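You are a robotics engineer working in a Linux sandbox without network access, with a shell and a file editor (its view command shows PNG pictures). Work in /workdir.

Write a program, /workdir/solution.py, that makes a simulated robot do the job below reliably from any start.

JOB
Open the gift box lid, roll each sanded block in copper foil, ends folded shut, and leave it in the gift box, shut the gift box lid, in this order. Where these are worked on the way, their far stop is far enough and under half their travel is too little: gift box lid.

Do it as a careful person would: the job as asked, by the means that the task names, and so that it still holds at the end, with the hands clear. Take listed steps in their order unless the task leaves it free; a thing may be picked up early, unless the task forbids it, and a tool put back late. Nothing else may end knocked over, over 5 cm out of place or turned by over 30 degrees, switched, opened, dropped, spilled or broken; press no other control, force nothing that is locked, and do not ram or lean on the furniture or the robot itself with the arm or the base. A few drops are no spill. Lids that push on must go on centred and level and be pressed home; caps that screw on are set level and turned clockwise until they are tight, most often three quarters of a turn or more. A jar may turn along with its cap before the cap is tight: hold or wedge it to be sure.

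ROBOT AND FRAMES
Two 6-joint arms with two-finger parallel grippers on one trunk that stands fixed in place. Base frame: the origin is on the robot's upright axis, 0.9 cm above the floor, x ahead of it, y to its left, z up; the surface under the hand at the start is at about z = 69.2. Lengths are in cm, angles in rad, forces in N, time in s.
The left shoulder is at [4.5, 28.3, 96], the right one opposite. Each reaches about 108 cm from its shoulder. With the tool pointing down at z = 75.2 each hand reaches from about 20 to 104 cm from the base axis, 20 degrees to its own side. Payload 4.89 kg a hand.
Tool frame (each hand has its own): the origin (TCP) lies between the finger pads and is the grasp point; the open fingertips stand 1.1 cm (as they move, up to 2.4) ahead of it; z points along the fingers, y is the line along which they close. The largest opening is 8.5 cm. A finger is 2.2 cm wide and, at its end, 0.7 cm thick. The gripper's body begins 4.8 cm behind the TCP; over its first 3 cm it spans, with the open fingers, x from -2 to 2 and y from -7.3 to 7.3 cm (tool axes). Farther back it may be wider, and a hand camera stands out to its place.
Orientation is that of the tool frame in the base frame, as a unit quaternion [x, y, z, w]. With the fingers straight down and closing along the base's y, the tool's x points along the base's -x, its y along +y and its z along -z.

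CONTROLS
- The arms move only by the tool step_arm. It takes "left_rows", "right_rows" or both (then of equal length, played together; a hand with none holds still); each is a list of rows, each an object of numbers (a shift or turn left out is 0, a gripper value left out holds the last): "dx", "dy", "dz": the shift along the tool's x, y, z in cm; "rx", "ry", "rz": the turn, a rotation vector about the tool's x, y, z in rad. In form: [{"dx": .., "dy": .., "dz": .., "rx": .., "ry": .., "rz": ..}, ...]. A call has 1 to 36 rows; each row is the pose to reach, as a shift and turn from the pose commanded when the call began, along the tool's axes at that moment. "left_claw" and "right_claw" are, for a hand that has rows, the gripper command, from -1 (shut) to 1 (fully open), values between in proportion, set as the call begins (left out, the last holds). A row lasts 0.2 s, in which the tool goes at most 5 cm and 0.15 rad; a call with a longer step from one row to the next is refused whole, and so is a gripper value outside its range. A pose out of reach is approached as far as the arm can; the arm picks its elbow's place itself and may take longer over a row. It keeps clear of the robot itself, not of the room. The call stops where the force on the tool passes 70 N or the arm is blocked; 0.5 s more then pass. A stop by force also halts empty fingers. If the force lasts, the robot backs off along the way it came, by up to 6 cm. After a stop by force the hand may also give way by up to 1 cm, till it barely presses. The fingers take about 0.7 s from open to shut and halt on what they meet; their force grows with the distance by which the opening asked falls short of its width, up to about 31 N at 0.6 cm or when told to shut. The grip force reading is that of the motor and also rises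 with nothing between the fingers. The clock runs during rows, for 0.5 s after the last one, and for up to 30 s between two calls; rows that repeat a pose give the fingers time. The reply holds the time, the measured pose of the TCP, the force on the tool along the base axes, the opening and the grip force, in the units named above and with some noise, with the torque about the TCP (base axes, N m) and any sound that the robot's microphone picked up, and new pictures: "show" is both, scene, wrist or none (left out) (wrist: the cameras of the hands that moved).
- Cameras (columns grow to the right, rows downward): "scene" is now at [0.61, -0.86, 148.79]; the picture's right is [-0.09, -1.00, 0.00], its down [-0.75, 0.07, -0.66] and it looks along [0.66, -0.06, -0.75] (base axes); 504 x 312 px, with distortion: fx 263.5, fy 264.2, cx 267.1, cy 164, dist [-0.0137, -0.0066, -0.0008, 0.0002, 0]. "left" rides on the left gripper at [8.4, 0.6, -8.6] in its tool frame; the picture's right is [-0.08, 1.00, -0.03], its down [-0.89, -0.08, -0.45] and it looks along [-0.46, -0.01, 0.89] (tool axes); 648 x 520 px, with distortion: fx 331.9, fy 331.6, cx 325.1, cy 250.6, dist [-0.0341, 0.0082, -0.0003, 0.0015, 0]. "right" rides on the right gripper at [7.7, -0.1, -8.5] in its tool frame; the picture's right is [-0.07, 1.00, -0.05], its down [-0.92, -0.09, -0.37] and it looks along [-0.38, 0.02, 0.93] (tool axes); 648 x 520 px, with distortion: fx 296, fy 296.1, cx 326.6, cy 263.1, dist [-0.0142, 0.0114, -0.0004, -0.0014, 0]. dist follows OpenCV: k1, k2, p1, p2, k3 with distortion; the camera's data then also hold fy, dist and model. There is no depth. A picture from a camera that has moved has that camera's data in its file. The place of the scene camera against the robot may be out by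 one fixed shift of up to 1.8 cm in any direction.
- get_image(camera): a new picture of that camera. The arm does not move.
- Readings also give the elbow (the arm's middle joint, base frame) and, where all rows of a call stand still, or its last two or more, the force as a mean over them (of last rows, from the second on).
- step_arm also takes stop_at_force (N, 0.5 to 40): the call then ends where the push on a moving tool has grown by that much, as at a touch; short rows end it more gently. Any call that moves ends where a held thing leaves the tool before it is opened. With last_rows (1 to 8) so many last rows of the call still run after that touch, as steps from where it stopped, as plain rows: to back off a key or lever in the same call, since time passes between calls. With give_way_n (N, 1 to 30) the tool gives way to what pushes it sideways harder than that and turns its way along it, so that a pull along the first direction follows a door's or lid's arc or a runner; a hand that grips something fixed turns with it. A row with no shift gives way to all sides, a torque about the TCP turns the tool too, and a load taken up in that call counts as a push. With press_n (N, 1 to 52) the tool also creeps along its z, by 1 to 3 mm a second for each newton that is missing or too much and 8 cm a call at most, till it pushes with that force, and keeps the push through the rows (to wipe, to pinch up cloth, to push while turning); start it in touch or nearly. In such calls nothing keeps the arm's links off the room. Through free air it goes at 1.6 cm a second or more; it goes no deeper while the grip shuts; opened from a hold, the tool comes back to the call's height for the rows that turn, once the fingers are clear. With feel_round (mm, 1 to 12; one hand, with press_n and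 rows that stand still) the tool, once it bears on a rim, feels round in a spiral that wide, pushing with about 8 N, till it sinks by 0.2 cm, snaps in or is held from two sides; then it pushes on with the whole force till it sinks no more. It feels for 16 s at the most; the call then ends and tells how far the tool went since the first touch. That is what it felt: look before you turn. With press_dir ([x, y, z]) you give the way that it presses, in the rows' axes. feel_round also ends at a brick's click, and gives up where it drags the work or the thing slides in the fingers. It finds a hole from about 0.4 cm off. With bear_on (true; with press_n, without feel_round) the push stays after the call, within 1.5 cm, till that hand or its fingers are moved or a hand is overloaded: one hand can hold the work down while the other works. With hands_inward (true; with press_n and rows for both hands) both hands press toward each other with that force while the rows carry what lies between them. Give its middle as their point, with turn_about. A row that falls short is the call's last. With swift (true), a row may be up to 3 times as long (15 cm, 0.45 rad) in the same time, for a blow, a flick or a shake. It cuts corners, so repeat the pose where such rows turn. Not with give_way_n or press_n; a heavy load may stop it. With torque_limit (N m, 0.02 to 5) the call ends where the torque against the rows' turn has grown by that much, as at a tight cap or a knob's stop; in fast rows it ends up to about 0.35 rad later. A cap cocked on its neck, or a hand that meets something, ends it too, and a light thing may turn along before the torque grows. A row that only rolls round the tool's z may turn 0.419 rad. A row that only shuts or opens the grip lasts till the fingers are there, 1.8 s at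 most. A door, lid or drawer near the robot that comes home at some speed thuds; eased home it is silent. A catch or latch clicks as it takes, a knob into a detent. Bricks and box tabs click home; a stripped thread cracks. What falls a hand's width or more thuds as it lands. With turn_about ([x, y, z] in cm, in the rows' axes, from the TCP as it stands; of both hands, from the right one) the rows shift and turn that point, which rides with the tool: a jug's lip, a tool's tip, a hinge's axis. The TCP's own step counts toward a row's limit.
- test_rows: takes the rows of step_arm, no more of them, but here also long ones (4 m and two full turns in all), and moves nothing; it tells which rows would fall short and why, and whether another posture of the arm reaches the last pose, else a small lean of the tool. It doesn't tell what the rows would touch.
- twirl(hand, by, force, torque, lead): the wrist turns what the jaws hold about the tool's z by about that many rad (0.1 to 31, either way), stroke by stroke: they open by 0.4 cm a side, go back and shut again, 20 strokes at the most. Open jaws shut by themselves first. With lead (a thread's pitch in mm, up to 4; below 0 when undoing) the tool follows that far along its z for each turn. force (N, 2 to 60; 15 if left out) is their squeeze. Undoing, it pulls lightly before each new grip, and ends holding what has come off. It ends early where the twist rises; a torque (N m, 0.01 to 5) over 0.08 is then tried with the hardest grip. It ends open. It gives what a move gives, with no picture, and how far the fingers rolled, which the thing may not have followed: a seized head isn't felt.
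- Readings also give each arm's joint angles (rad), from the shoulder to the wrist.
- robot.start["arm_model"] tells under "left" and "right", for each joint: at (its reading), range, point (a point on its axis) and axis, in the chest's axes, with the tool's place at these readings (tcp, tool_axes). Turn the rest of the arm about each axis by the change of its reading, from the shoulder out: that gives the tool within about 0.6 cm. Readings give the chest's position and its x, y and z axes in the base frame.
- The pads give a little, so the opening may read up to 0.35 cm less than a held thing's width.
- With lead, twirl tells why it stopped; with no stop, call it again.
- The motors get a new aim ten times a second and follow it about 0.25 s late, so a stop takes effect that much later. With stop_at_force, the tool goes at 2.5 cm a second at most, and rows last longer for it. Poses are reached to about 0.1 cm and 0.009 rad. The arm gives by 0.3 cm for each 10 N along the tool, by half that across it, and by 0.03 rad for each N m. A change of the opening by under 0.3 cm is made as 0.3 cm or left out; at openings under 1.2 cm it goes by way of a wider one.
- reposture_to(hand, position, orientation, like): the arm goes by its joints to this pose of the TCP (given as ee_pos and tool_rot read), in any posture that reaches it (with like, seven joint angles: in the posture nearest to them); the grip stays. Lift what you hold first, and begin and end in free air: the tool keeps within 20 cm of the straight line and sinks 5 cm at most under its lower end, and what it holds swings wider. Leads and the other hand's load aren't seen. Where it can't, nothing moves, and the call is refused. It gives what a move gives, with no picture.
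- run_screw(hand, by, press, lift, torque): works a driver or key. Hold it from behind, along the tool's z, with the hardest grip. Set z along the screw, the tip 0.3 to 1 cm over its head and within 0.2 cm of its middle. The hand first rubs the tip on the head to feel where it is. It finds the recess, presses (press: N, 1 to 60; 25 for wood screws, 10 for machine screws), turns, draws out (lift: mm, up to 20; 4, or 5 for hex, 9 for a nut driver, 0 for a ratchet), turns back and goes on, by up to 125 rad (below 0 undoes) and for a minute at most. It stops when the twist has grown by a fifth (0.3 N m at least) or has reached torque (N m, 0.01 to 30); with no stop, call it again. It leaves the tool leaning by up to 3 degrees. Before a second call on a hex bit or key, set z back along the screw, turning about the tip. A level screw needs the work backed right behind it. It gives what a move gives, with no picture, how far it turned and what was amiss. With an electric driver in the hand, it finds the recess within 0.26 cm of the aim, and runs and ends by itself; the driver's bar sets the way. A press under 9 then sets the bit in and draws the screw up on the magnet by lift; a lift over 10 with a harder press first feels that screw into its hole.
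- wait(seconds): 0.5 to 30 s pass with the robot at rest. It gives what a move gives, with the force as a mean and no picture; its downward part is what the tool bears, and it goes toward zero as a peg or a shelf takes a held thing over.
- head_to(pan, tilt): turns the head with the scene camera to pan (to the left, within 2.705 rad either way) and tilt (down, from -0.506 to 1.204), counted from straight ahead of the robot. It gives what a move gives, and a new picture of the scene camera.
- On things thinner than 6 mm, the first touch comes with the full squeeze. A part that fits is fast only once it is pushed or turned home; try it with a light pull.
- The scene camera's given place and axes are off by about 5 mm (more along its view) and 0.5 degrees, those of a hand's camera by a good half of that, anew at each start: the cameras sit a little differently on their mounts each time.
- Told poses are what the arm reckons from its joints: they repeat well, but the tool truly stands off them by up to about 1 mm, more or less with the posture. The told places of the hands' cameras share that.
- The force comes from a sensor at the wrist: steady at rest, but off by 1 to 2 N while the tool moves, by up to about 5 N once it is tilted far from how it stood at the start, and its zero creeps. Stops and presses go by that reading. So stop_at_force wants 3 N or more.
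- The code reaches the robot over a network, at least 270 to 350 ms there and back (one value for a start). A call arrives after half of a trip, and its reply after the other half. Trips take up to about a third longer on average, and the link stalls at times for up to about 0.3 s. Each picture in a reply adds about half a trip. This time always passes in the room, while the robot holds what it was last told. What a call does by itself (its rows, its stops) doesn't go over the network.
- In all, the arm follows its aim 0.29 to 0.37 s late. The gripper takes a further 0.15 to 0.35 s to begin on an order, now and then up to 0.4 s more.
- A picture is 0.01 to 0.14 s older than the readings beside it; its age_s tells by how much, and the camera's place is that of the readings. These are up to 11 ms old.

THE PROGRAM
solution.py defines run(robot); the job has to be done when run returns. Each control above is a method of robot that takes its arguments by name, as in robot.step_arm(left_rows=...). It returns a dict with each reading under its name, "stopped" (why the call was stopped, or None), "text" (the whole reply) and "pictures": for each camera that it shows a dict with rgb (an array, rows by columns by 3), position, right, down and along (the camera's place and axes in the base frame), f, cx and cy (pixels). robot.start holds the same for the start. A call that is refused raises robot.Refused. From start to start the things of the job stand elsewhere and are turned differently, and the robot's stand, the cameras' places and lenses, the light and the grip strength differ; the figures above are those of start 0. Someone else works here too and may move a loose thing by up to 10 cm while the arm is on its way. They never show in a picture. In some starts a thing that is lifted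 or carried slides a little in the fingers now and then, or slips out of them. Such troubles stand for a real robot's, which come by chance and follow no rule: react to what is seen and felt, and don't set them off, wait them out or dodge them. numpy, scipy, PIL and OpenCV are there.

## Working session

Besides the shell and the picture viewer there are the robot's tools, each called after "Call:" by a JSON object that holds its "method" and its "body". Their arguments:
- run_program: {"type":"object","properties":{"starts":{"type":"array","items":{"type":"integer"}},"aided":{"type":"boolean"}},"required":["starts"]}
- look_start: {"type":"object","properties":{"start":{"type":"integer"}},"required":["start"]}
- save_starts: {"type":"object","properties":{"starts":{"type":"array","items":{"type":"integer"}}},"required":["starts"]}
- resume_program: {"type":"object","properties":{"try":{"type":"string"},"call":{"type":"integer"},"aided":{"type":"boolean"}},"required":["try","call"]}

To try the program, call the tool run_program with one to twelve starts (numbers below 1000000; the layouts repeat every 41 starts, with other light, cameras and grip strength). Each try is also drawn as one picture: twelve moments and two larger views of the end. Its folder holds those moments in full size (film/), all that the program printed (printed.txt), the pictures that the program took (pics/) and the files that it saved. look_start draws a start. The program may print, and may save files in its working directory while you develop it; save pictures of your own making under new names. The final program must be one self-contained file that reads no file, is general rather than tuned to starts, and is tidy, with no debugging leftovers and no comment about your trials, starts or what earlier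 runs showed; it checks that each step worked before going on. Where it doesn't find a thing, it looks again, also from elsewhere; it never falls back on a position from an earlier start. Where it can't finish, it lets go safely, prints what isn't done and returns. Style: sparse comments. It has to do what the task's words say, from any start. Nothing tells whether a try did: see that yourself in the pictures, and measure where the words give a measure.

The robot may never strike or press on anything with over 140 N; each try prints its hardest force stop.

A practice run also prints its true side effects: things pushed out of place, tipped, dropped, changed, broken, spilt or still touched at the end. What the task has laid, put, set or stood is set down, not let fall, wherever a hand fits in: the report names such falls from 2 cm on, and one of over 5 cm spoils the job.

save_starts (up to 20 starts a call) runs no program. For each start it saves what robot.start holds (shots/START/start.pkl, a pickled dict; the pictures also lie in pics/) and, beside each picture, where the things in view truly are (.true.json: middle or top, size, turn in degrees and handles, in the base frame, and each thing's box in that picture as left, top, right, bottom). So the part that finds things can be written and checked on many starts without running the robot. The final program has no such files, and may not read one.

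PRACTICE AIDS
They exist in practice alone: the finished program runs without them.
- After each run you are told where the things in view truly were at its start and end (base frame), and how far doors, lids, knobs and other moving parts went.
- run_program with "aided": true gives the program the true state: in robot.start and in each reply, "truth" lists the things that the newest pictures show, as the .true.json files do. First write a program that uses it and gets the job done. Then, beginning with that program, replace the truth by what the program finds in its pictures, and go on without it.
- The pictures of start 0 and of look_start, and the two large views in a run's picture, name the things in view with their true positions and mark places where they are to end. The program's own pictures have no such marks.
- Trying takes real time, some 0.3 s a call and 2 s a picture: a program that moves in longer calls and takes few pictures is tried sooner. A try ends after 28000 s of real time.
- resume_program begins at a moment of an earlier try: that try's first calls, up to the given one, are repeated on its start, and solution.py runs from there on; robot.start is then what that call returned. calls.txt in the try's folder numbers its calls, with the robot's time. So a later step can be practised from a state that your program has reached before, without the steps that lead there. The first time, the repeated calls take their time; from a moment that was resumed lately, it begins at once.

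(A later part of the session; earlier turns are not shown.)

```bash
cd /workdir && cat src/c_box.py && cat dev/t_press.py
```

```text
# ---------------------------------------------------------------- the gift box

SQUEEZE = -0.55
LAG = 0.35      # tilt past upright that starts the lid


def wall_grip(arm, half, x, gap, forward, outward=0.3):
    point = np.array([x, arm.side * (half + gap), 3.0])
    R = leaning(arm.side, outward, forward)
    return Pose(point - R @ (-PAD[0], 0, tip()), R)


def squeeze(rig, grip, height=CLEAR):
    """Takes the box between both shut hands; grip(arm, gap) gives their poses."""
    rig.both(lambda arm: arm.route(grip(arm, 2.0) + UP * 4, height), grip=0)
    if rig.both(lambda arm: [grip(arm, 2.0)], speed=0.5, stop_at_force=10):
        raise Trouble("there is no room beside the box")
    rig.both(lambda arm: [grip(arm, SQUEEZE)], speed=0.4)
    across = unit(rig.left.goal.p - rig.right.goal.p)
    yielded = sum(arm.side * (arm.pose.p - arm.goal.p) @ across for arm in rig.arms)
    if yielded < 0.5:
        let_go(rig, grip)
        raise Trouble("the box is not between the hands")


def let_go(rig, grip):
    rig.both(lambda arm: [*(grip(arm, gap) for gap in (-0.3, 0, 0.3, 1, 2)), grip(arm, 2) + UP * 7], speed=2.5)


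def strokes(rig, box, goal):
    """Splits a move of the box into carries in which the hands stay left and right of it."""
    left = wrapped(goal.yaw - box.yaw)
    sense = 1 if left >= 0 else -1
    while True:
        options = []
        for quarters in range(4):
            start = wrapped(box.yaw + quarters * QUARTER)
            angle = left if sense * (start + left) < 0.95 else sense * 0.85 - start
            if -1.05 < sense * start < 0.8:
                stroke = HALF[1 - quarters % 2], level(box.p, start), level(goal.p, start + angle)
                room = min(carry_lean(arm, *stroke)[0] for arm in rig.arms)
                options.append((min(room, 2) + 0.1 * abs(angle) - 0.01 * abs(start), angle, stroke))
        _, angle, stroke = max(options, key=lambda option: option[0])
        yield stroke
        box, left = level(goal.p, box.yaw + angle), left - angle
        if abs(left) < 1e-6:
            return


def carry_lean(arm, half, first, last):
    """The least lean that lets this hand do a carry, and the room it leaves."""
    options = []
    for lean in [*itertools.product((-0.1, -0.35, -0.6, -0.85, 0.2), (0.3, 0.55)), (-0.9, 0.15)]:
        grip = wall_grip(arm, half, 0, 2, *lean)
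        options.append((arm.room(*(frame * grip + UP * z for frame in (first, last) for z in (0, 8))), lean))
        if options[-1][0] > 4:
            break
    return max(options)


def carry_box(rig, box, goal):
    for half, first, last in strokes(rig, box, goal):
        lean = {arm: carry_lean(arm, half, first, last)[1] for arm in rig.arms}

        def grip_at(frame):
            return lambda arm, gap=SQUEEZE: frame * wall_grip(arm, half, 0, gap, *lean[arm])

        count = int(max(np.linalg.norm(last.p - first.p) / 1.5, abs(last.yaw - first.yaw) / 0.11)) + 1
        frames = ([first + UP * z for z in (0.5, 1.4, 2.6)]
                  + [first.toward(last, s) + UP * 2.6 for s in steps(0, 1, count)]
                  + [last + UP * z for z in (1.5, 0.7, 0.3, 0)])
        squeeze(rig, grip_at(first))
        rig.both(lambda arm: [grip_at(frame)(arm) for frame in frames])
        let_go(rig, grip_at(last))


def tilted(box, angle, shift):
    """The box tipped over its rear edge, which meanwhile comes nearer by the shift."""
    edge = X * HALF[0]
    return box * Pose(edge - X * shift * min(angle / SLUMPED, 1), turn(Y, angle)) * Pose(-edge)


def unfolding(box, shift):
    """Stages from the box on its back to the open box. As the hinge rises, the lid sinks onto the table."""
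    ahead, stages = box.R[:, 0], []
    for a in np.linspace(0, QUARTER, 16):
        over = Pose(HINGE, turn(Y, np.interp(a, (0, 0.42, 1.2), (0, LAG, 0)))) * Pose(-HINGE)
        lift = (UP * np.sin(a) + ahead * (1 - np.cos(a))) * LID_DEPTH
        stages.append((tilted(box, QUARTER, shift) * over + lift, QUARTER, LAG))
    return stages + [(tilted(box, a, shift) + (UP + ahead) * LID_DEPTH * max(0, a - LAG) / (QUARTER - LAG),
                      a, min(a, LAG)) for a in steps(QUARTER, 0, 20)]


def tilt_grip(frame, angle, lag=0.0):
    return lambda arm, gap=SQUEEZE: frame * wall_grip(arm, HALF[1], -2.0, gap, -0.88 - lag, 0.3 + 0.38 * angle)


def catch_poses(box, shift, side):
    """For the box on its back: a finger on its front wall, and one before the tab on this side."""
    frame = box * Pose((HALF[0] - shift, 0, 2 * HALF[0]))
    holder = fingertip(X * 1.5, aim((0.6, 0.55 * side, -1), -Y * side))
    pusher = fingertip(np.array([2.1, side * TAB_SIDE, 0]), leaning(side, 0, -0.1), X)
    return frame * holder, frame * pusher


def opening_plan(rig, box):
    """How near to stand the box up and which hand pushes a tab, after the room this leaves."""
    best = None
    for shift in (3, 6, 9, 12, 15, 18):
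        room, side = max((min(arm.room(catch_poses(box, shift, arm.side)[1] + box.R[:, 0] * 2.5), 9)
                          + 0.001 * arm.side * box.p[1], arm.side) for arm in rig.arms)
        farthest = tilt_grip(tilted(box, QUARTER + LAG, shift) + UP * 2, QUARTER, LAG)
        for arm in rig.arms:
            room = min(room, arm.room(tilt_grip(box, 0)(arm, 2)) + 1, arm.room(farthest(arm)))
        best = max(best or (room, shift, side), (room - 0.02 * shift, shift, side))
        if room > 2:
            break
    return best


def work_place(rig, box, jobs, top):
    """A pose near the present one where the box can be opened and is in nothing's way."""
    foil = np.vstack([Thing(sheet.pose.toward(place, s), sheet.size).outline()
                      for sheet, _, place in jobs for s in (0, 0.33, 0.67, 1)])
    ends = np.vstack([block.outline() for _, block, _ in jobs])
    middles = [block.pose.p for _, block, _ in jobs]
    low, high = (-7.2, -10.1), (HINGE[0] + LID_LENGTH + 0.5, 10.1)
    options = []
    yaws = [*np.radians(np.arange(-30, 31, 10)), np.clip(box.yaw, -0.55, 0.55)]
    for dx, dy, yaw in itertools.product(range(-16, 27, 2), range(-20, 21, 2), yaws):
        place = level(box.p + (dx, dy, 0), yaw)
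        free = min(outside(foil, place, low, high) - 2.5, outside(ends, place, low, high) - 1.5,
                   outside(middles, place, low, high) - 6,
                   inside(place.to_base(list(itertools.product((-7, 15), (-10, 10), [0]))), top) - 2)
        moved = np.hypot(dx, dy) + 4 * abs(wrapped(yaw - box.yaw))
        options.append((0.1 * moved + 0.7 * (moved > 0) + 3 * yaw ** 2 - 4 * min(free, 0), place))
    best, best_cost = box, np.inf
    for cost, place in sorted(options, key=lambda option: option[0])[:400]:
        if cost < best_cost:
            room = min(opening_plan(rig, place)[0], closing_plan(rig, place)[0])
            cost += 2 * max(0, 2 - room)
            if cost < best_cost:
                best, best_cost = place, cost
    return best


def open_lid(rig, box):
    """The lid snaps shut harder than the box weighs, so the box is stood on its back to be held."""
    _, shift, side = opening_plan(rig, box)
    squeeze(rig, tilt_grip(box, 0))
    rig.both(lambda arm: [tilt_grip(tilted(box, a, shift), a)(arm) + UP * 0.6 * np.sin(2 * a)
                          for a in steps(0, QUARTER, 18)])
    let_go(rig, tilt_grip(tilted(box, QUARTER, shift), QUARTER))
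    with contextlib.suppress(Trouble):
        undo_catch(rig, box, shift, side)
    lay_down(rig, box, shift, QUARTER)


def lay_down(rig, box, shift, tilt):
    stages = [stage for stage in unfolding(box, shift) if stage[1] < tilt + 0.01]
    squeeze(rig, tilt_grip(*stages[0]), 20)
    rig.both(lambda arm: [tilt_grip(*stage)(arm) for stage in stages])
    let_go(rig, tilt_grip(box, 0))


def undo_catch(rig, box, shift, side):
    pusher = rig.left if side > 0 else rig.right
    holder = rig.other(pusher)
    on_wall = dict(zip((holder, pusher), catch_poses(box, shift, side)))
    ahead, across = box.R[:, 0], box.R[:, 1]
    rig.both(lambda arm: [*arm.route(on_wall[arm] + UP * 4 + across * arm.side * 7, 20)])
    rig.both(lambda arm: [on_wall[arm] + UP * 3, on_wall[arm] + UP * 0.7], speed=2.5)
    try:
        if not holder.touch(-UP, 1.6, 4):
            raise Trouble("the box does not stand on its back")
        holder.press(50)
        pusher.touch(-UP, 1.6)
        pusher.move(pusher.goal + UP * 0.14)
        pusher.touch(ahead, 2.6, 5)
        at_tab = pusher.goal
        for force in (19, 26, 34):
            pusher.move(at_tab + ahead * 2.2, speed=0.08, stop_at_force=force)
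            given = (pusher.pose.p - at_tab.p) @ ahead
            pusher.move(at_tab + ahead * -0.2, speed=0.4)
            if given > 0.45:
                break
    finally:
        pusher.move(pusher.goal + UP * 4)
        holder.ease_off()
        rig.both(lambda arm: [arm.goal + across * arm.side * 7])


def lid_finger(arm, box, angle, radius, face, yaw, gap=0.0):
    """A finger across the lid's side edge, on its outer (1) or inner (-1) face."""
    point = HINGE + turn(Y, angle) @ (-radius, arm.side * (10 + gap), 0.55 + face * 2.2)
    R = turn(UP, arm.side * yaw) @ leaning(-arm.side, -0.9)
    return box * Pose(point, R).back(tip() - 1.6)


def closing_plan(rig, box):
    """The hand that lifts the open lid, how far out and how far turned to the robot, after the room left."""
    options = [(min(arm.room(lid_finger(arm, box, LID_TRAVEL, radius, 1, yaw)), 2 + 0.2 * radius - 0.5 * yaw),
                arm.side, radius, yaw)
               for arm in rig.arms for radius in (7, 9.5, 12) for yaw in (0.0, 0.3, 0.6)]
    return max(options)


def lower_lid(rig, box):
    """One finger lifts the lid over the top, where it sinks onto a finger of the other hand."""
    _, side, radius, yaw = closing_plan(rig, box)

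    def finger(arm, angle, gap=0.0):
        if arm.side == side:
            return lid_finger(arm, box, angle, np.interp(angle, (1.6, 2.6), (10, radius)), 1,
                              np.interp(angle, (1.6, 2.6), (0, yaw)), gap)
        return lid_finger(arm, box, np.interp(angle, (0.5, 1.4, LID_TRAVEL), (0.3, 1.2, 1.25)), 11, -1, 0.0, gap)

    rig.both(lambda arm: arm.route(finger(arm, LID_TRAVEL, 5)), grip=0)
    rig.both(lambda arm: [*(finger(arm, LID_TRAVEL, gap) for gap in steps(5, 0, 5)),
                          *(finger(arm, angle) for angle in steps(LID_TRAVEL, 0.5, 31))])
    rig.both(lambda arm: [arm.goal.back(distance) for distance in (*steps(0, 3, 8), 5, 8)])


def press_lid(rig, box):
    """Presses the lid home, and tells whether its catch was heard."""
    options = [(arm, box * fingertip(np.array([-4.3, 0, HINGE[2] + LID_DEPTH]), leaning(arm.side, 0, lean)))
               for lean in (0, -0.3) for arm in rig.arms]
    arm, pose = max(options, key=lambda option: min(option[0].room(option[1]), 4))
    arm.travel(pose + UP * 1.6, grip=0)
    clicks = rig.clicks
    if arm.touch(-UP, 4.6, 36) and rig.clicks == clicks:
        arm.press(50)
    arm.ease_off()
    return rig.clicks > clicks


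LIDLOG=False
_unf=unfolding
def unfolding(box,shift):
    return [(tilted(box,a,shift)+UP*.6*np.sin(2*a),a,0) for a in np.linspace(QUARTER,0,19)]
def lid(robot):
    r=robot.get_image(camera='scene')
    for c in('left','right'):
        if not truth(r,'gift box lid'): r=robot.get_image(camera=c)
    return [t['now'] for t in truth(r,'gift box lid')]
def press(rig,box,V):
    g=(0,6,0)[V];x=(-4.3,-5.3,-5.3)[V];out=(0,0,.6)[V]
    options=[(arm,box*fingertip(np.array([x,0,HINGE[2]+LID_DEPTH]),turn(Y,lean)@aim(-UP,-X) if g else leaning(arm.side,out,lean)).back(tip(g)-tip())) for lean in(0,-.3) for arm in rig.arms]
    arm,pose=max(options,key=lambda o:min(o[0].room(o[1]),4))
    arm.travel(pose+UP*1.4,grip=g);l0=lid(rig.robot);c=rig.clicks
    try: r=arm.touch(-UP,4.3,36)
    except Trouble: r='LIMIT'
    t=re.findall(r'row (\d+)',rig.robot.last['text']);h=re.findall(r'hardest at (\d+)',rig.robot.last['text'])
    o=f'{r}{t}{h} c{rig.clicks-c} w{arm.opening} f{arm.force[2]:.0f}';arm.ease_off()
    log('Q',V,l0,o,lid(rig.robot))
def run(robot):
    robot=Spy(robot);rig=Rig(robot);eye=Eye(rig)
    sheets,blocks,box=eye.survey();place=work_place(rig,box.pose,wrap_order(rig,sheets,blocks,eye.top),eye.top)
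    carry_box(rig,box.pose,place)
    for k in range(3):
        open_lid(rig,eye.find_box(place).pose);press(rig,eye.find_box(place).pose,(k+START)%3)
```

```bash
cd /workdir && cat src/d_wrap.py
```

```text
# ---------------------------------------------------------------- wrapping
# Sheet and parcel frames: x is the way the block rolls, y runs along the block.

FLAP = 4.2       # foil left before the block
SPAN = 2.6       # each hand's distance from the middle of the block while rolling


def seat(sheet, width=2.6):
    return sheet.pose * Pose(X * (FLAP + (width - sheet.size[0]) / 2))


def across_grip(width, side, lean=0.0, along=0.0):
    """A grip across something that lies on the table, in its own frame."""
    return Pose((0, side * along, 0.3 + PAD[0] * abs(np.sin(lean))), leaning(side, lean)).back(tip(width))


def holds(arm, width):
    return arm.loaded and -0.35 < arm.opening - width < 0.75


def roll_grip(arm, centre, angle, size, back=0.0, out=0.0):
    width, height = size
    pose = Pose(centre + Y * arm.side * (SPAN + out), leaning(arm.side, 0, angle))
    return pose.back(tip(width) - height / 2 + 0.2 + back)


def roll_plan(rig, frame):
    """How far to pull the block back and to skew the hands' swing, after the room this leaves."""
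    best = None
    for pull, bias in ((0, 0), (2, 0), (4, 0), (5.5, 0), (5.5, -0.1), (5.5, -0.2)):
        place = frame * Pose(-X * pull)
        far, near = (min(arm.room(place * roll_grip(arm, (1.2, 0, 3), angle + bias, (2.6, 1.8), *offsets))
                         for arm in rig.arms for offsets in extremes)
                     for angle, extremes in ((QUARTER / 2, [(2.8, 0)]), (-QUARTER / 2, [(1, 0), (5, 12)])))
        option = min(far, near, 17 - abs(place.p[1]), 30 * (0.32 - abs(place.yaw))), pull, bias
        best = max(best or option, option)
        if far > min(near, 1):
            break
    return best


def station(rig, sheet, obstacles, top):
    """The nearest free place for the sheet where both hands can roll, after its cost."""
    half = sheet.size[:2] / 2
    yaw = np.clip(sheet.pose.yaw, -0.27, 0.27)
    shifts = sorted(itertools.product(range(0, 27, 2), range(-28, 29, 2)), key=np.linalg.norm)
    best = np.inf, sheet.pose
    for shift in shifts:
        cost = 0.1 * np.linalg.norm(shift) + any(shift)
        if cost >= best[0]:
            break
        moved = Thing(level(sheet.pose.to_base((*shift, 0)), yaw), sheet.size)
        room, _, bias = roll_plan(rig, seat(moved))
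        free = min(outside(obstacles, sheet.pose.toward(moved.pose, s), -half, half) for s in steps(0, 1, 5))
        cost += (2 * max(0, 0.5 + 0.5 * any(shift) - room) - 6 * bias + 2 * max(0, 1 - free)
                 + 2 * max(0, -inside(moved.outline(), top)))
        if cost < best[0]:
            best = cost, moved.pose
    return best


def wrap_order(rig, sheets, blocks, top):
    """Pairs sheets with blocks, in the order that leaves each pair the most room."""
    options = []
    for order in itertools.product(itertools.permutations(sheets), itertools.permutations(blocks)):
        pairs, jobs, total = list(zip(*order)), [], 0
        for done, (sheet, block) in enumerate(pairs, 1):
            later = [thing.outline() for pair in pairs[done:] for thing in pair]
            cost, place = station(rig, sheet, np.vstack([np.zeros(3), *later]), top)
            total += cost + 0.05 * np.linalg.norm(block.pose.p - sheet.pose.p)
            jobs.append((sheet, block, place))
        options.append((total, jobs))
    return min(options, key=lambda option: option[0])[1]


def transfer_plan(rig, thing, goal):
    """The hand that carries a block or parcel to the goal, with its poses at both ends."""
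    options = []
    for arm, side, lean, yaw in itertools.product(rig.arms, (1, -1), (0, 0.3, -0.3, 0.6, -0.6), (0, np.pi)):
        grip = across_grip(thing.size[0], side, lean)
        first, last = thing.pose * grip, goal * level((0, 0, 0), yaw) * grip
        room = arm.room(first, last, first + UP * 9, last + UP * 9)
        handy = 0.01 * arm.side * (first.p[1] + last.p[1] + 3 * last.R[1, 0])
        options.append((min(room, 2) - abs(lean) + handy, arm, first, last))
    return max(options, key=lambda option: option[0])[1:]


def pick_up(arm, pose, width):
    for spare in (2.6, 1.0):
        arm.travel(pose + UP * 3.5, CLEAR if spare > 1 else 0, grip=width + spare)
        arm.move(pose, speed=0.5, stop_at_force=8)
        if arm.pose.p[2] < pose.p[2] + 0.4:
            arm.move(pose)
            arm.clasp(width - 0.2)
            break
    gripped = arm.loaded and abs(arm.opening - width) < 0.9
    if not gripped:
        arm.move(3, grip=width + 1.5)
    arm.move(arm.goal + UP * 1.5, arm.goal + UP * 4)
    return gripped and arm.loaded


def set_down(arm, pose):
    """Tells whether the load was still in the hand when it got there."""
    arm.travel(pose + UP * 6, 9)
    if arm.loaded:
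        arm.move(pose + UP * 0.05, speed=0.5, stop_at_force=8)
    held = arm.loaded
    arm.move(3, arm.goal + UP * 1.5, arm.goal + UP * 8, grip=arm.opening + 1)
    return held


def transfer(rig, thing, goal):
    arm, first, last = transfer_plan(rig, thing, goal)
    return pick_up(arm, first, thing.size[0]) and set_down(arm, last)


def seated(block, sheet):
    off = seat(sheet, block.size[0]).inverse() * block.pose
    return abs(off.p[0]) < 0.5 and abs(off.p[1]) < 0.5 and abs(wrapped(off.yaw, np.pi)) < 0.05


def slide_sheet(rig, sheet, place):
    """Drags the sheet, with its block, under two fingertips."""
    arm = rig.nearer(sheet.pose.p)
    fingers = Pose((3.3, 0, tip(6)), leaning(arm.side, 0))
    arm.travel(sheet.pose * fingers + UP * 0.7, grip=6)
    arm.touch(-UP, 1.4)
    arm.move(4, place * sheet.pose.inverse() * arm.goal, speed=1.0, press_n=9)
    arm.ease_off()


def raise_flap(rig, arm, sheet, block):
    """Lifts the near edge with the open fingers' sides and lays it over the block."""
    helper = rig.other(arm)
    width, _, height = block.size
    shoved = sheet.pose.R[:, 0] * 0.5
    edge = sheet.pose * Pose(-X * sheet.size[0] / 2) + shoved
    frame = level(block.pose.p + shoved, edge.yaw)
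    flap = edge.to_own(frame.p)[0] - width / 2

    def fork(x, z):
        return edge * Pose((x, 0, z), turn(Y, -0.055 * max(0, x - 1))) * Pose((-PAD[0], 0, tip(WIDE)), aim(-UP, -X))

    arm.travel(fork(-1.3, 0.6), grip=WIDE)
    arm.touch(-UP, 1.2)
    edge.p[2] = frame.p[2] = arm.pose.p[2] - tip(WIDE)
    arm.move(fork(-1.3, 0.02), fork(0, 0.02), speed=0.4)

    pin = edge * fingertip(X * 14.2, leaning(arm.side, -0.45))
    aside = edge.R[:, 1] * helper.side
    helper.move(*helper.route(pin + (UP + aside) * 6), pin + UP * 0.5, grip=0)
    helper.touch(-UP, 1.1, 4)
    helper.move(helper.goal + UP * -0.12)

    radius = flap - 1
    arc = [(0.2 + 0.25 * a + radius * (1 - np.cos(a)), radius * np.sin(a) + 0.02) for a in np.linspace(0, 1.7, 16)]
    x, z = arc[-1]
    arc += [(x + (flap + 1.6 - x) * np.sin(a), height + 0.9 + (z - height - 0.9) * np.cos(a))
            for a in steps(0, QUARTER, 7)]
    x, z = arc[-1]
    arm.move(*(fork(*point) for point in (*arc, (x - 2, z + 1.2), (x - 2, 7))), speed=0.9)
    rig.move({helper: [pin + UP * 2, pin + UP * 12 + aside * 14], arm: [2, fork(x - 2, 9)]})
    return frame


class Roll:
    """A block that is turned hand over hand, so that it winds up its sheet."""

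    def __init__(self, rig, frame, block):
        self.rig, self.frame, self.block = rig, frame, block
        self.holder = rig.nearer(frame.p)
        _, self.pull, self.bias = roll_plan(rig, frame)
        self.quarters = 0

    @property
    def size(self):
        return np.roll(self.block.size[[0, 2]], self.quarters)

    def grip(self, arm, centre, angle, *offsets):
        return self.frame * roll_grip(arm, centre, angle, np.roll(self.size, arm is not self.holder), *offsets)

    def wind(self, quarters):
        for _ in range(3):
            try:
                self.take()
                self.turn_to(quarters)
                arm = self.holder
                arm.move(3, arm.goal + UP * 2, arm.goal + UP * 9, grip=self.size[0] + 1.5)
                return Thing(self.frame, (self.size[0] + 0.2, self.block.size[1], self.size[1] + 0.2))
            except Trouble:
                self.rig.withdraw()
        raise Trouble("the block cannot be rolled")

    def take(self):
        """Closes in from far apart, which also lays the foil against the block. The width tells which face is up."""
        arm = self.holder
        pose = self.frame * across_grip(self.size[0], arm.side, along=SPAN)
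        arm.travel(pose + UP * 3, 9, grip=8)
        arm.move(pose, speed=1.5)
        arm.clasp(self.size.max())
        self.quarters += int(np.argmin(abs(self.size + 0.1 - arm.opening)))
        self.check(arm, self.size[0])
        if self.pull:
            self.frame = self.frame * Pose(-X * self.pull)
            arm.move(pose + UP * 0.2, pose + UP * 0.2 + self.frame.R[:, 0] * -self.pull, speed=1.0)
            self.pull = 0

    def check(self, arm, width):
        if not holds(arm, width):
            raise Trouble("the block is not in the hand")

    def turn_to(self, quarters):
        """Between two hand-overs the block dips to the table, which creases the foil."""
        first, last = self.bias - QUARTER / 2, self.bias + QUARTER / 2
        way = []
        while self.quarters < quarters:
            low, high = UP * (self.size[1] / 2 + 0.35), np.array([1.2, 0, 3.4 if self.quarters < 2 else 2.5])
            way += self.sweep(low, high, last)[1:]
            if self.quarters == 0:
                self.smooth_flap(way, self.frame * Pose(high, turn(Y, first)))
                way = []
            self.hand_over(way, high, first, last)
            low = UP * (self.size[1] / 2 + 0.35)
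            if self.quarters > 2:
                way = self.sweep(low, high, first)[::-1]
            else:
                way = [self.grip(self.holder, high, angle) for angle in steps(first, 0, 7)]
                way += [self.grip(self.holder, low + (high - low) * s, 0) for s in (0.6, 0.25, 0)]
        self.holder.move(*way)
        self.check(self.holder, self.size[0])

    def sweep(self, low, high, angle):
        return [self.grip(self.holder, low + (high - low) * np.sin(QUARTER * s), angle * s)
                for s in np.linspace(0, 1, 7)]

    def smooth_flap(self, way, held):
        """The free hand's fingers pass either side of the holding ones and wipe the flap onto the block."""
        arm = self.rig.other(self.holder)
        width, height = self.size

        def fork(back, out=0.0, gap=0.25):
            point = height / 2 + gap + PAD[0], arm.side * (out - 0.6), width / 2 + back + tip(WIDE)
            return held * Pose(point, aim(-UP, -X))

        nearing = [*arm.route(fork(5, 16), 0), fork(5, 8), fork(5, 3), fork(5), fork(2)]
        self.rig.move({self.holder: way, arm: nearing}, {arm: WIDE})
        arm.move(fork(-2.2), speed=0.5, stop_at_force=20)
        arm.move(arm.goal + held.R @ (0.35, 0, 1.2), fork(6, 0, 0.6), speed=0.9)

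    def hand_over(self, way, centre, first, last):
        giver, taker = self.holder, self.rig.other(self.holder)
        width, height = self.size
        if way:
            ready = [self.grip(taker, centre + UP * 2, 0, 5, 14), self.grip(taker, centre, first, 5, 12)]
        else:
            ready = taker.route(self.grip(taker, centre, first, 6, 8), 0)
        ready = taker.rows(ready, 4)
        nearing = [self.grip(taker, centre, first, *offsets)
                   for offsets in ((5, 8), (5, 4), (5, 1), (4.5, 0), (3.5, 0), (2.3, 0), (1.1, 0), (0, 0))]
        self.rig.move({giver: way, taker: [*ready, max(0, len(way) - len(ready)), *nearing]}, {taker: height + 3})
        self.check(giver, width)
        taker.clasp(height)
        self.check(taker, height)
        leaving = [self.grip(giver, centre, last, *offsets)
                   for offsets in ((1, 0), (2.5, 0), (4, 3), (5, 7.5), (5, 12))]
        giver.move(4, *leaving, grip=width + 1.3)
        self.check(taker, height)
        self.holder = taker
        self.quarters += 1


def shut_end(rig, arm, parcel):
    """One hand folds its end of the tube while the other holds the block."""
    holder, width = rig.other(arm), parcel.size[0]
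    pose = parcel.pose * across_grip(width, holder.side, 0.6, 1.5)
    holder.travel(pose.back(5), 9, grip=width + 2.6)
    holder.move(pose, speed=0.5, stop_at_force=15)
    if holder.pose.distance(pose) < 1:
        holder.clasp(width - 0.2)
    if not holds(holder, width):
        raise Trouble("the parcel is not in the hand")
    fold_end(arm, parcel)
    holder.move(3, pose.back(2), pose.back(8), grip=holder.opening + 1.5)


def fold_end(arm, parcel):
    """Wipes the top of the open tube down, pinches its sides in and presses them to the block's end."""
    def fingers(gap, z):
        point = 0, arm.side * (end + gap + PAD[0]), z + tip()
        return parcel.pose * Pose(point, leaning(arm.side, 0))

    for end in parcel.size[1] / 2 + np.array([0, 0.6, 1.2]):
        arm.move(*arm.route(fingers(0.45, 3.4), 9), grip=0.5)
        arm.move(fingers(0.45, 0.35), speed=0.5, stop_at_force=15)
        if arm.pose.p[2] < fingers(0, 1.5).p[2]:
            break
    else:
        raise Trouble("the end of the block is not found")
    arm.move(fingers(1, 0.6), fingers(2.8, 1), fingers(3.8, 1.2))
    arm.move(grip=7.5)
    low = 0.1 + tip(7.5) - tip()
    arm.move(fingers(2.9, low), fingers(1.1, low), speed=1)
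    arm.move(fingers(1.1, 0.1), speed=0.25, grip=parcel.size[0] - 0.6)
    arm.move(grip=0.35)
    arm.move(fingers(3.4, 0.3), 2, grip=0.7)
    arm.move(fingers(0, 0.2), speed=0.5, stop_at_force=6)
    arm.move(fingers(0.9, 0.2), fingers(1.9, 0.5), fingers(2.4, 1.5), fingers(2.9, 7))


def slot(box, number):
    """Where a parcel is set down in the box: the first at the back, tilted to keep the hand off the wall."""
    x, tilt = ((3.0, -0.2), (-2.7, 0.1))[number % 2]
    return box * Pose((x, 0, 0.26 + 1.4 * abs(tilt)), turn(Y, tilt))
```

```bash
cd /workdir && cat src/e_main.py && cat dev/hook.py dev/spy.py && cat tools/boxtest.py tools/sum.sh tools/catch.py
```

```text
# ---------------------------------------------------------------- the job

def near(pose, goal, distance, angle):
    return np.hypot(*(pose.p - goal.p)[:2]) < distance and abs(wrapped(pose.yaw - goal.yaw)) < angle


@contextlib.contextmanager
def attempt(rig):
    """A step whose outcome is looked at afterwards, whatever went wrong in it."""
    try:
        yield
    except Trouble:
        rig.withdraw()


def open_box(rig, eye, box, place):
    for _ in range(7):
        with attempt(rig):
            if box.state in (ON_BACK, ON_LID):
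                shift = box.pose.to_own(place.p)[0]
                lay_down(rig, box.pose * Pose(X * shift), shift, box.state[0])
            elif not near(box.pose, place, 1.2, 0.13):
                carry_box(rig, box.pose, place)
            elif box.state != OPEN:
                open_lid(rig, box.pose)
        box = eye.find_box(place, box.pose)
        if box.state == OPEN and near(box.pose, place, 4, 0.35):
            return box
    raise Trouble("the lid does not open")


def make_ready(rig, eye, sheet, block, obstacles):
    """Lays the block on the sheet, and the sheet where it can be rolled."""
    slides, expected = 0, block.pose
    for _ in range(10):
        sheet = eye.find_sheet(sheet)
        block = eye.find_block(expected, block.pose)
        expected = block.pose
        _, place = station(rig, sheet, obstacles, eye.top)
        with attempt(rig):
            if not seated(block, sheet):
                if transfer(rig, block, seat(sheet, block.size[0])):
                    expected = seat(sheet)
            elif slides < 2 and not near(sheet.pose, place, 1.2 + slides, 0.05):
                slides += 1
                slide_sheet(rig, sheet, place)
                sheet = Thing(place, sheet.size)
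                expected = seat(sheet)
            else:
                return sheet, block
    raise Trouble("a block does not lie right on its sheet")


def roll_in(rig, eye, sheet, block, obstacles):
    for _ in range(3):
        sheet, block = make_ready(rig, eye, sheet, block, obstacles)
        frame = None
        with attempt(rig):
            frame = raise_flap(rig, rig.nearer(sheet.pose.p), sheet, block)
        if frame and eye.foil_at(frame * Pose(-X * (block.size[0] / 2 + 2.8)), (1.2, 16, 0)) < 0.5:
            return Roll(rig, frame, block).wind(4)
    raise Trouble("the edge of a sheet does not come up")


def loose_parcels(box, packed):
    """Picks out the parcels in a view that are not among those packed so far."""
    slots = [slot(box.pose, number).p for number in range(packed)]
    return lambda view: [seen for seen in view.parcels() if all(seen.distance(point) > 2 for point in slots)]


def shut_ends(rig, eye, parcel, loose):
    def gapes(arm):
        beyond = parcel.pose * Pose(Y * arm.side * (parcel.size[1] / 2 + 1.6))
        return eye.foil_at(beyond, (parcel.size[0], 1, 1)) > 0.7

    for tries_left in (3, 2, 1, 0):
        seen = eye.find_foil(loose, parcel)
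        # The turns of foil can lie askew, so a small shift of the outline is none of the block.
        if not near(seen.pose, parcel.pose, 1.8, 0.17):
            parcel.pose = seen.pose
        ends = rig.arms if tries_left == 3 else list(filter(gapes, rig.arms))
        if not ends:
            return
        if not tries_left:
            raise Trouble("an end of the foil stays open")
        for arm in ends:
            with attempt(rig):
                shut_end(rig, arm, parcel)


def pack(rig, eye, parcel, box, number):
    empty = box = eye.find_box(box.pose)
    for _ in range(4):
        arrived = False
        with attempt(rig):
            arrived = transfer(rig, parcel, slot(box.pose, number))
        box = eye.find_box(box.pose)
        within = box.filled > empty.filled + 0.06
        if arrived and within:
            break
        try:
            parcel.pose = eye.find(loose_parcels(box, number), [parcel.pose.p, box.pose.p]).pose
        except Trouble:
            break
    if not within:
        raise Trouble("a parcel is not in the box")
    return box


def shut_box(rig, eye, box):
    front = box.pose.R[:, 0]
    for _ in range(6):
        pose = box.pose * level((0, 0, 0), np.pi * (box.pose.R[:, 0] @ front < 0))
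        lowered, clicked = box.state != OPEN, False
        with attempt(rig):
            if lowered:
                clicked = press_lid(rig, pose)
            else:
                lower_lid(rig, pose)
        box = eye.find_box(pose)
        if lowered and box.state == SHUT or clicked and box.state == AJAR:
            return
    raise Trouble("the lid does not shut")


def run(robot):
    rig = Rig(robot)
    eye = Eye(rig)
    left_to_do = ["open the lid", "wrap the blocks and put them in the box", "shut the lid"]
    try:
        sheets, blocks, box = eye.survey()
        jobs = wrap_order(rig, sheets, blocks, eye.top)
        box = open_box(rig, eye, box, work_place(rig, box.pose, jobs, eye.top))
        left_to_do.pop(0)
        for number, (sheet, block, _) in enumerate(jobs):
            others = [box, *(thing for job in jobs[number + 1:] for thing in job[:2])]
            parcel = roll_in(rig, eye, sheet, block, np.vstack([thing.outline() for thing in others]))
            shut_ends(rig, eye, parcel, loose_parcels(box, number))
            box = pack(rig, eye, parcel, box, number)
        left_to_do.pop(0)
        shut_box(rig, eye, box)
    except Trouble as trouble:
        print(f"Stopped: {trouble}. Not done: {'; '.join(left_to_do)}.")
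    finally:
        rig.withdraw()
# ================= dev hooks
import builtins, os, re, time
def log(*a):
    with open('log.txt','a') as f: builtins.print(*a,file=f)
np.set_printoptions(precision=2,suppress=True,linewidth=200)
START=int((re.findall(r'start(\d+)',os.getcwd()) or [0])[0])
TRUTH={}
def truth(r,name,key='centre'):
    T=r.get('truth') or []
    if isinstance(T,dict): T=T.get('things',T)
    out=[]
    for t in T:
        if t['name']==name and key in t and all(t[key]!=o[key] for o in out): out.append(t)
    return out
class Spy:
    def __init__(s,robot): s._r=robot;s.start=robot.start;s.Refused=robot.Refused;s.last=robot.start;s.n=0
    def __getattr__(s,name):
        def call(**kw):
            import sys
            r=getattr(s._r,name)(**kw);s.last=r;s.n+=1
            f=sys._getframe(1)
            while f.f_back and f.f_code.co_name in('step','move','both','touch','press','ease_off','<lambda>','travel','_st','mv'): f=f.f_back
            o=f"{s.n} [{r.get('time_s',0):.0f}] {f.f_code.co_name}"
            for h in('left','right'):
                if h+'_rows' in kw: o+=f" {h[0].upper()}{len(kw[h+'_rows'])} p{np.array(r[h+'_ee_pos'])} f{np.round(r[h+'_force'],0)} w{r[h+'_gripper_width']} g{r[h+'_grip_force']:.0f}"
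            lid=truth(r,'gift box lid')
            if lid and LIDLOG: o+=f" lid {lid[0]['now']} pv{lid[0]['pivot']}"
            x=[re.sub(r'stopped in row (\d+).*as much as was asked.*',r'touch\1',l)[:150] for l in r['text'].split('\n') if l and (not l.startswith(('left','right','chest','head','time','pic','truth')) or 'reach' in l) and name=='step_arm']
            log(re.sub(' +',' ',o).replace('[ ','[').replace('. ',' ').replace('.]',']'),*x)
            return r
        return call
LIDLOG=True
SN=[0]
def snap(robot,cam,tag=''):
    r=robot.get_image(camera=cam); SN[0]+=1
    cv2.imwrite(f's{SN[0]:02d}_{tag}.png',r['pictures'][cam]['rgb'][...,::-1]);return r
def true_box(r,table=None):
    lid=truth(r,'gift box lid')[0];pv=np.array(lid['pivot']);f=unit(np.cross(UP,lid['axis']))
    p=pv+f*6.9;p[2]=pv[2]-4.67 if table is None else table
    return level(p,heading(-f))
def true_sheets(r,table):
    o=[]
    for t in truth(r,'copper foil sheet'):
        c=np.array(t['own_corners'])
        if t['lies_open']>.9: o.append(Thing(level([*c.mean(0)[:2],table],heading(c[3]-c[0]+c[2]-c[1])),(17,19,0)))
    return o
def true_blocks(r,table):
    return [Thing(level([*t['centre'][:2],table],np.radians(t['yaw'])-QUARTER),(t['size'][1],t['size'][0],t['size'][2])) for t in truth(r,'sanded block')]
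_ti=Trouble.__init__
def _t(s,*a): log('RAISE',*a);_ti(s,*a)
Trouble.__init__=_t
_step=Rig.step
def _st(s,parts,grips,options):
    r=_step(s,parts,grips,options)
    if DEVLOG: log('   dev',*[f"{a.name[0]}{a.pose.p-p[-1].p}{np.round(Rotation.from_matrix(a.pose.R@p[-1].R.T).as_rotvec()*1000)}" for a,p in parts.items()],'w',s.left.opening,s.right.opening)
    return r
Rig.step=_st;DEVLOG=False
# ================= spy on the real Eye (works aided or not)
import pickle
LIDLOG=False
_run=run
def run(robot):
    try: _run(Spy(robot))
    except Exception:
        import traceback;log('RAISE CRASH',traceback.format_exc())
_look=Eye.look
def look(s,point,distance,yaw=0.0,arms=None):
    import sys
    f=sys._getframe(1);names=[]
    while f: names.append(f.f_code.co_name);f=f.f_back
    tag='cal' if arms else 'box' if distance in(22,26,34) and distance!=22 or distance==22 and 'find_block' not in names and 'find_foil' not in names else 'block' if 'find_block' in names else 'sheet' if 'find_sheet' in names else 'flap' if 'foil_at' in names else 'tube'
    v=_look(s,point,distance,yaw,arms);r=s.rig.robot.last;name=list(r['pictures'])[0];arm=getattr(s.rig,name);SN[0]+=1
    cv2.imwrite(f's{SN[0]:02d}_{tag}.png',v.picture['rgb'][...,::-1]);s.r=r;s.v=v;s.tag=f'{tag}{SN[0]}{name[0]}'
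    pickle.dump(({k:x for k,x in v.picture.items() if k!='rgb'},r.get('truth'),name,arm.pose.p,arm.pose.R,s.rig.table),open(f's{SN[0]:02d}_{tag}.pkl','wb'))
    return v
Eye.look=look
_find=Eye.find
def find(s,kind,places,distance=18):
    t=_find(s,kind,places,distance);r=s.r;tb=s.rig.table;x=''
    if isinstance(t,Box): x=f'st{STATES.index(t.state)} sc{max(a[0] for a in s.v.fits):.0f} f{t.filled:.2f}'
    elif s.tag.startswith('tube'): x=f'{np.round(t.size[:2],1)}'
    e=''
    if r.get('truth'):
        try:
            T=[true_box(r,tb)] if isinstance(t,Box) else [u.pose for u in(true_sheets if t.size[0]>10 else true_blocks)(r,tb)]
            u=min(T,key=lambda u:t.distance(u.p));e=np.r_[u.to_own(t.pose.p)[:2],10*wrapped(t.pose.yaw-u.yaw,np.pi*(1+isinstance(t,Box)))]
            e=f'ERR{np.round(e,1)}' if abs(e).max()>.25 else ''
            if isinstance(t,Box): x+=f" lid{truth(r,'gift box lid')[0]['now']}"
        except Exception: e='?'
    d=t.distance(places[0])
    log('SEE' if x or e or d>1 and SN[0]>13 else 'see',s.tag,f'off{d:.1f}' if d>.6 else '',x,e);return t
Eye.find=find
_cal=Eye.calibrate
def calibrate(s,arm,sheet):
    _cal(s,arm,sheet);log('cal',s.mount[arm],'table',round(s.rig.table,2),'glare',round(s.glare[arm]))
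Eye.calibrate=calibrate
_fa=Eye.foil_at
def foil_at(s,*a):
    c=_fa(s,*a);log('SEE flap',round(float(c),2));return c
Eye.foil_at=foil_at
# box finder under extra gain / cast: true-fit score vs best score on wrong places
import sys;sys.path.insert(0,'/workdir/tools')
from data import *
import json,os,off
def items():
    if os.path.exists('/tmp/boxset.pkl'): return pickle.load(open('/tmp/boxset.pkl','rb'))
    out=[]
    for runs in('058','067'):
        for f,c,T,pt in wrist('box',runs):
            v=View(c,pt);b=v.boxes()
            if b and b[0].distance(pt)<4.5 and max(x[0] for x in v.fits)>62: out.append((f,{k:x for k,x in c.items() if k!='rgb'},pt,b[0].pose.p,b[0].pose.yaw,STATES.index(b[0].state)))
    pickle.dump(out,open('/tmp/boxset.pkl','wb'));return out
def spoil(rgb,level,cast,g):
    m=np.median(rgb[100:330,150:500].reshape(-1,3),0)
    return np.uint8((rgb*(level/m.mean())*(1+cast*np.array([1,0,-1.]))).clip(0,255))
if __name__=='__main__':
    I=items();g=np.random.default_rng(1);print(len(I))
    for level_ in map(float,sys.argv[2:]):
        R=[]
        for k in np.random.default_rng(0).permutation(len(I))[:int(sys.argv[1])]:
            f,c,pt,p,yaw,st=I[k];rgb=cv2.imread('/workdir/runs/'+f+'.png')[...,::-1];cast=g.uniform(-.03,.03)
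            v=View({**c,'rgb':spoil(rgb,level_,cast,g) if level_ else rgb.copy()},pt);b=v.boxes();sc,pose,s=max(v.fits,key=lambda x:x[0])
            wrong=max([x[0] for x in v.fits if np.linalg.norm(x[1].p-p)>3]+[0])
            ok=bool(b) and b[0].distance(p)<.8 and abs(wrapped(b[0].pose.yaw-yaw,np.pi))<.06 and max(1,STATES.index(s))==max(1,st)
            R.append((ok,bool(b) and not ok,ok and abs(wrapped(b[0].pose.yaw-yaw))>1,sc,wrong))
        R=np.array(R);print(level_,'ok/false/flipped',R[:,:3].sum(0),'score',np.percentile(R[:,3],(0,10,50)).round(),'wrong',np.percentile(R[:,4],(50,90,100)).round(),flush=True)
#!/bin/sh
for d in /workdir/runs/$1_*; do s=${d##*start}; echo "== $s (L$((s%41))) $(tail -1 $d/log.txt | cut -d' ' -f1,2)"; awk '/^[0-9]+ \[/{n=$1} /SEE|RAISE|stopped|thud|reach/{if($1=="RAISE")print "RAISE@" n substr($0,6,60); else print}' $d/log.txt | sed 's/SEE //; s/  */ /g; s/\[ /[/g; s/ \]/]/g; s/ $//; s/ [LR][0-9]* p\[.*\(stopped\|heard\)/ \1/' | cut -c1-110 | tr '\n' ';'; echo; done
import re,glob,sys,numpy as np
for f in sorted(sum((glob.glob(f'/workdir/runs/{n}_*/log.txt') for n in sys.argv[1:]),[])):
    L=[l for l in open(f) if 'undo_catch' in l];G=[];last=-9
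    for l in L:
        n=int(l.split()[0])
        if n!=last+1: G.append([])
        G[-1].append(l);last=n
    for g in G[:2]:
        P=lambda l:np.array(re.search(r'p\[(.*?)\]',l)[1].split(),float);F=lambda l:re.search(r'f\[(.*?)\]',l)[1];T=lambda l:(re.findall(r'touch(\d+)',l) or ['-'])[0]
        h,w,u,t,p=P(g[2]),P(g[4]),P(g[5]),P(g[6]),P(g[7])
        print(f[14:-8].replace('_start','/'),g[4].split()[3][0],f'x{w[0]:.0f} hT{T(g[2])} wT{T(g[4])} w-h{w[2]-h[2]:.2f} up{u[2]-w[2]:.2f} tab{t[0]-u[0]:.1f} z{t[2]-w[2]:.2f} push{p[0]-t[0]:.2f} z{p[2]-w[2]:.2f} T{T(g[7])} [{F(g[7])}]','click'*('click' in g[7]),len(g))
```

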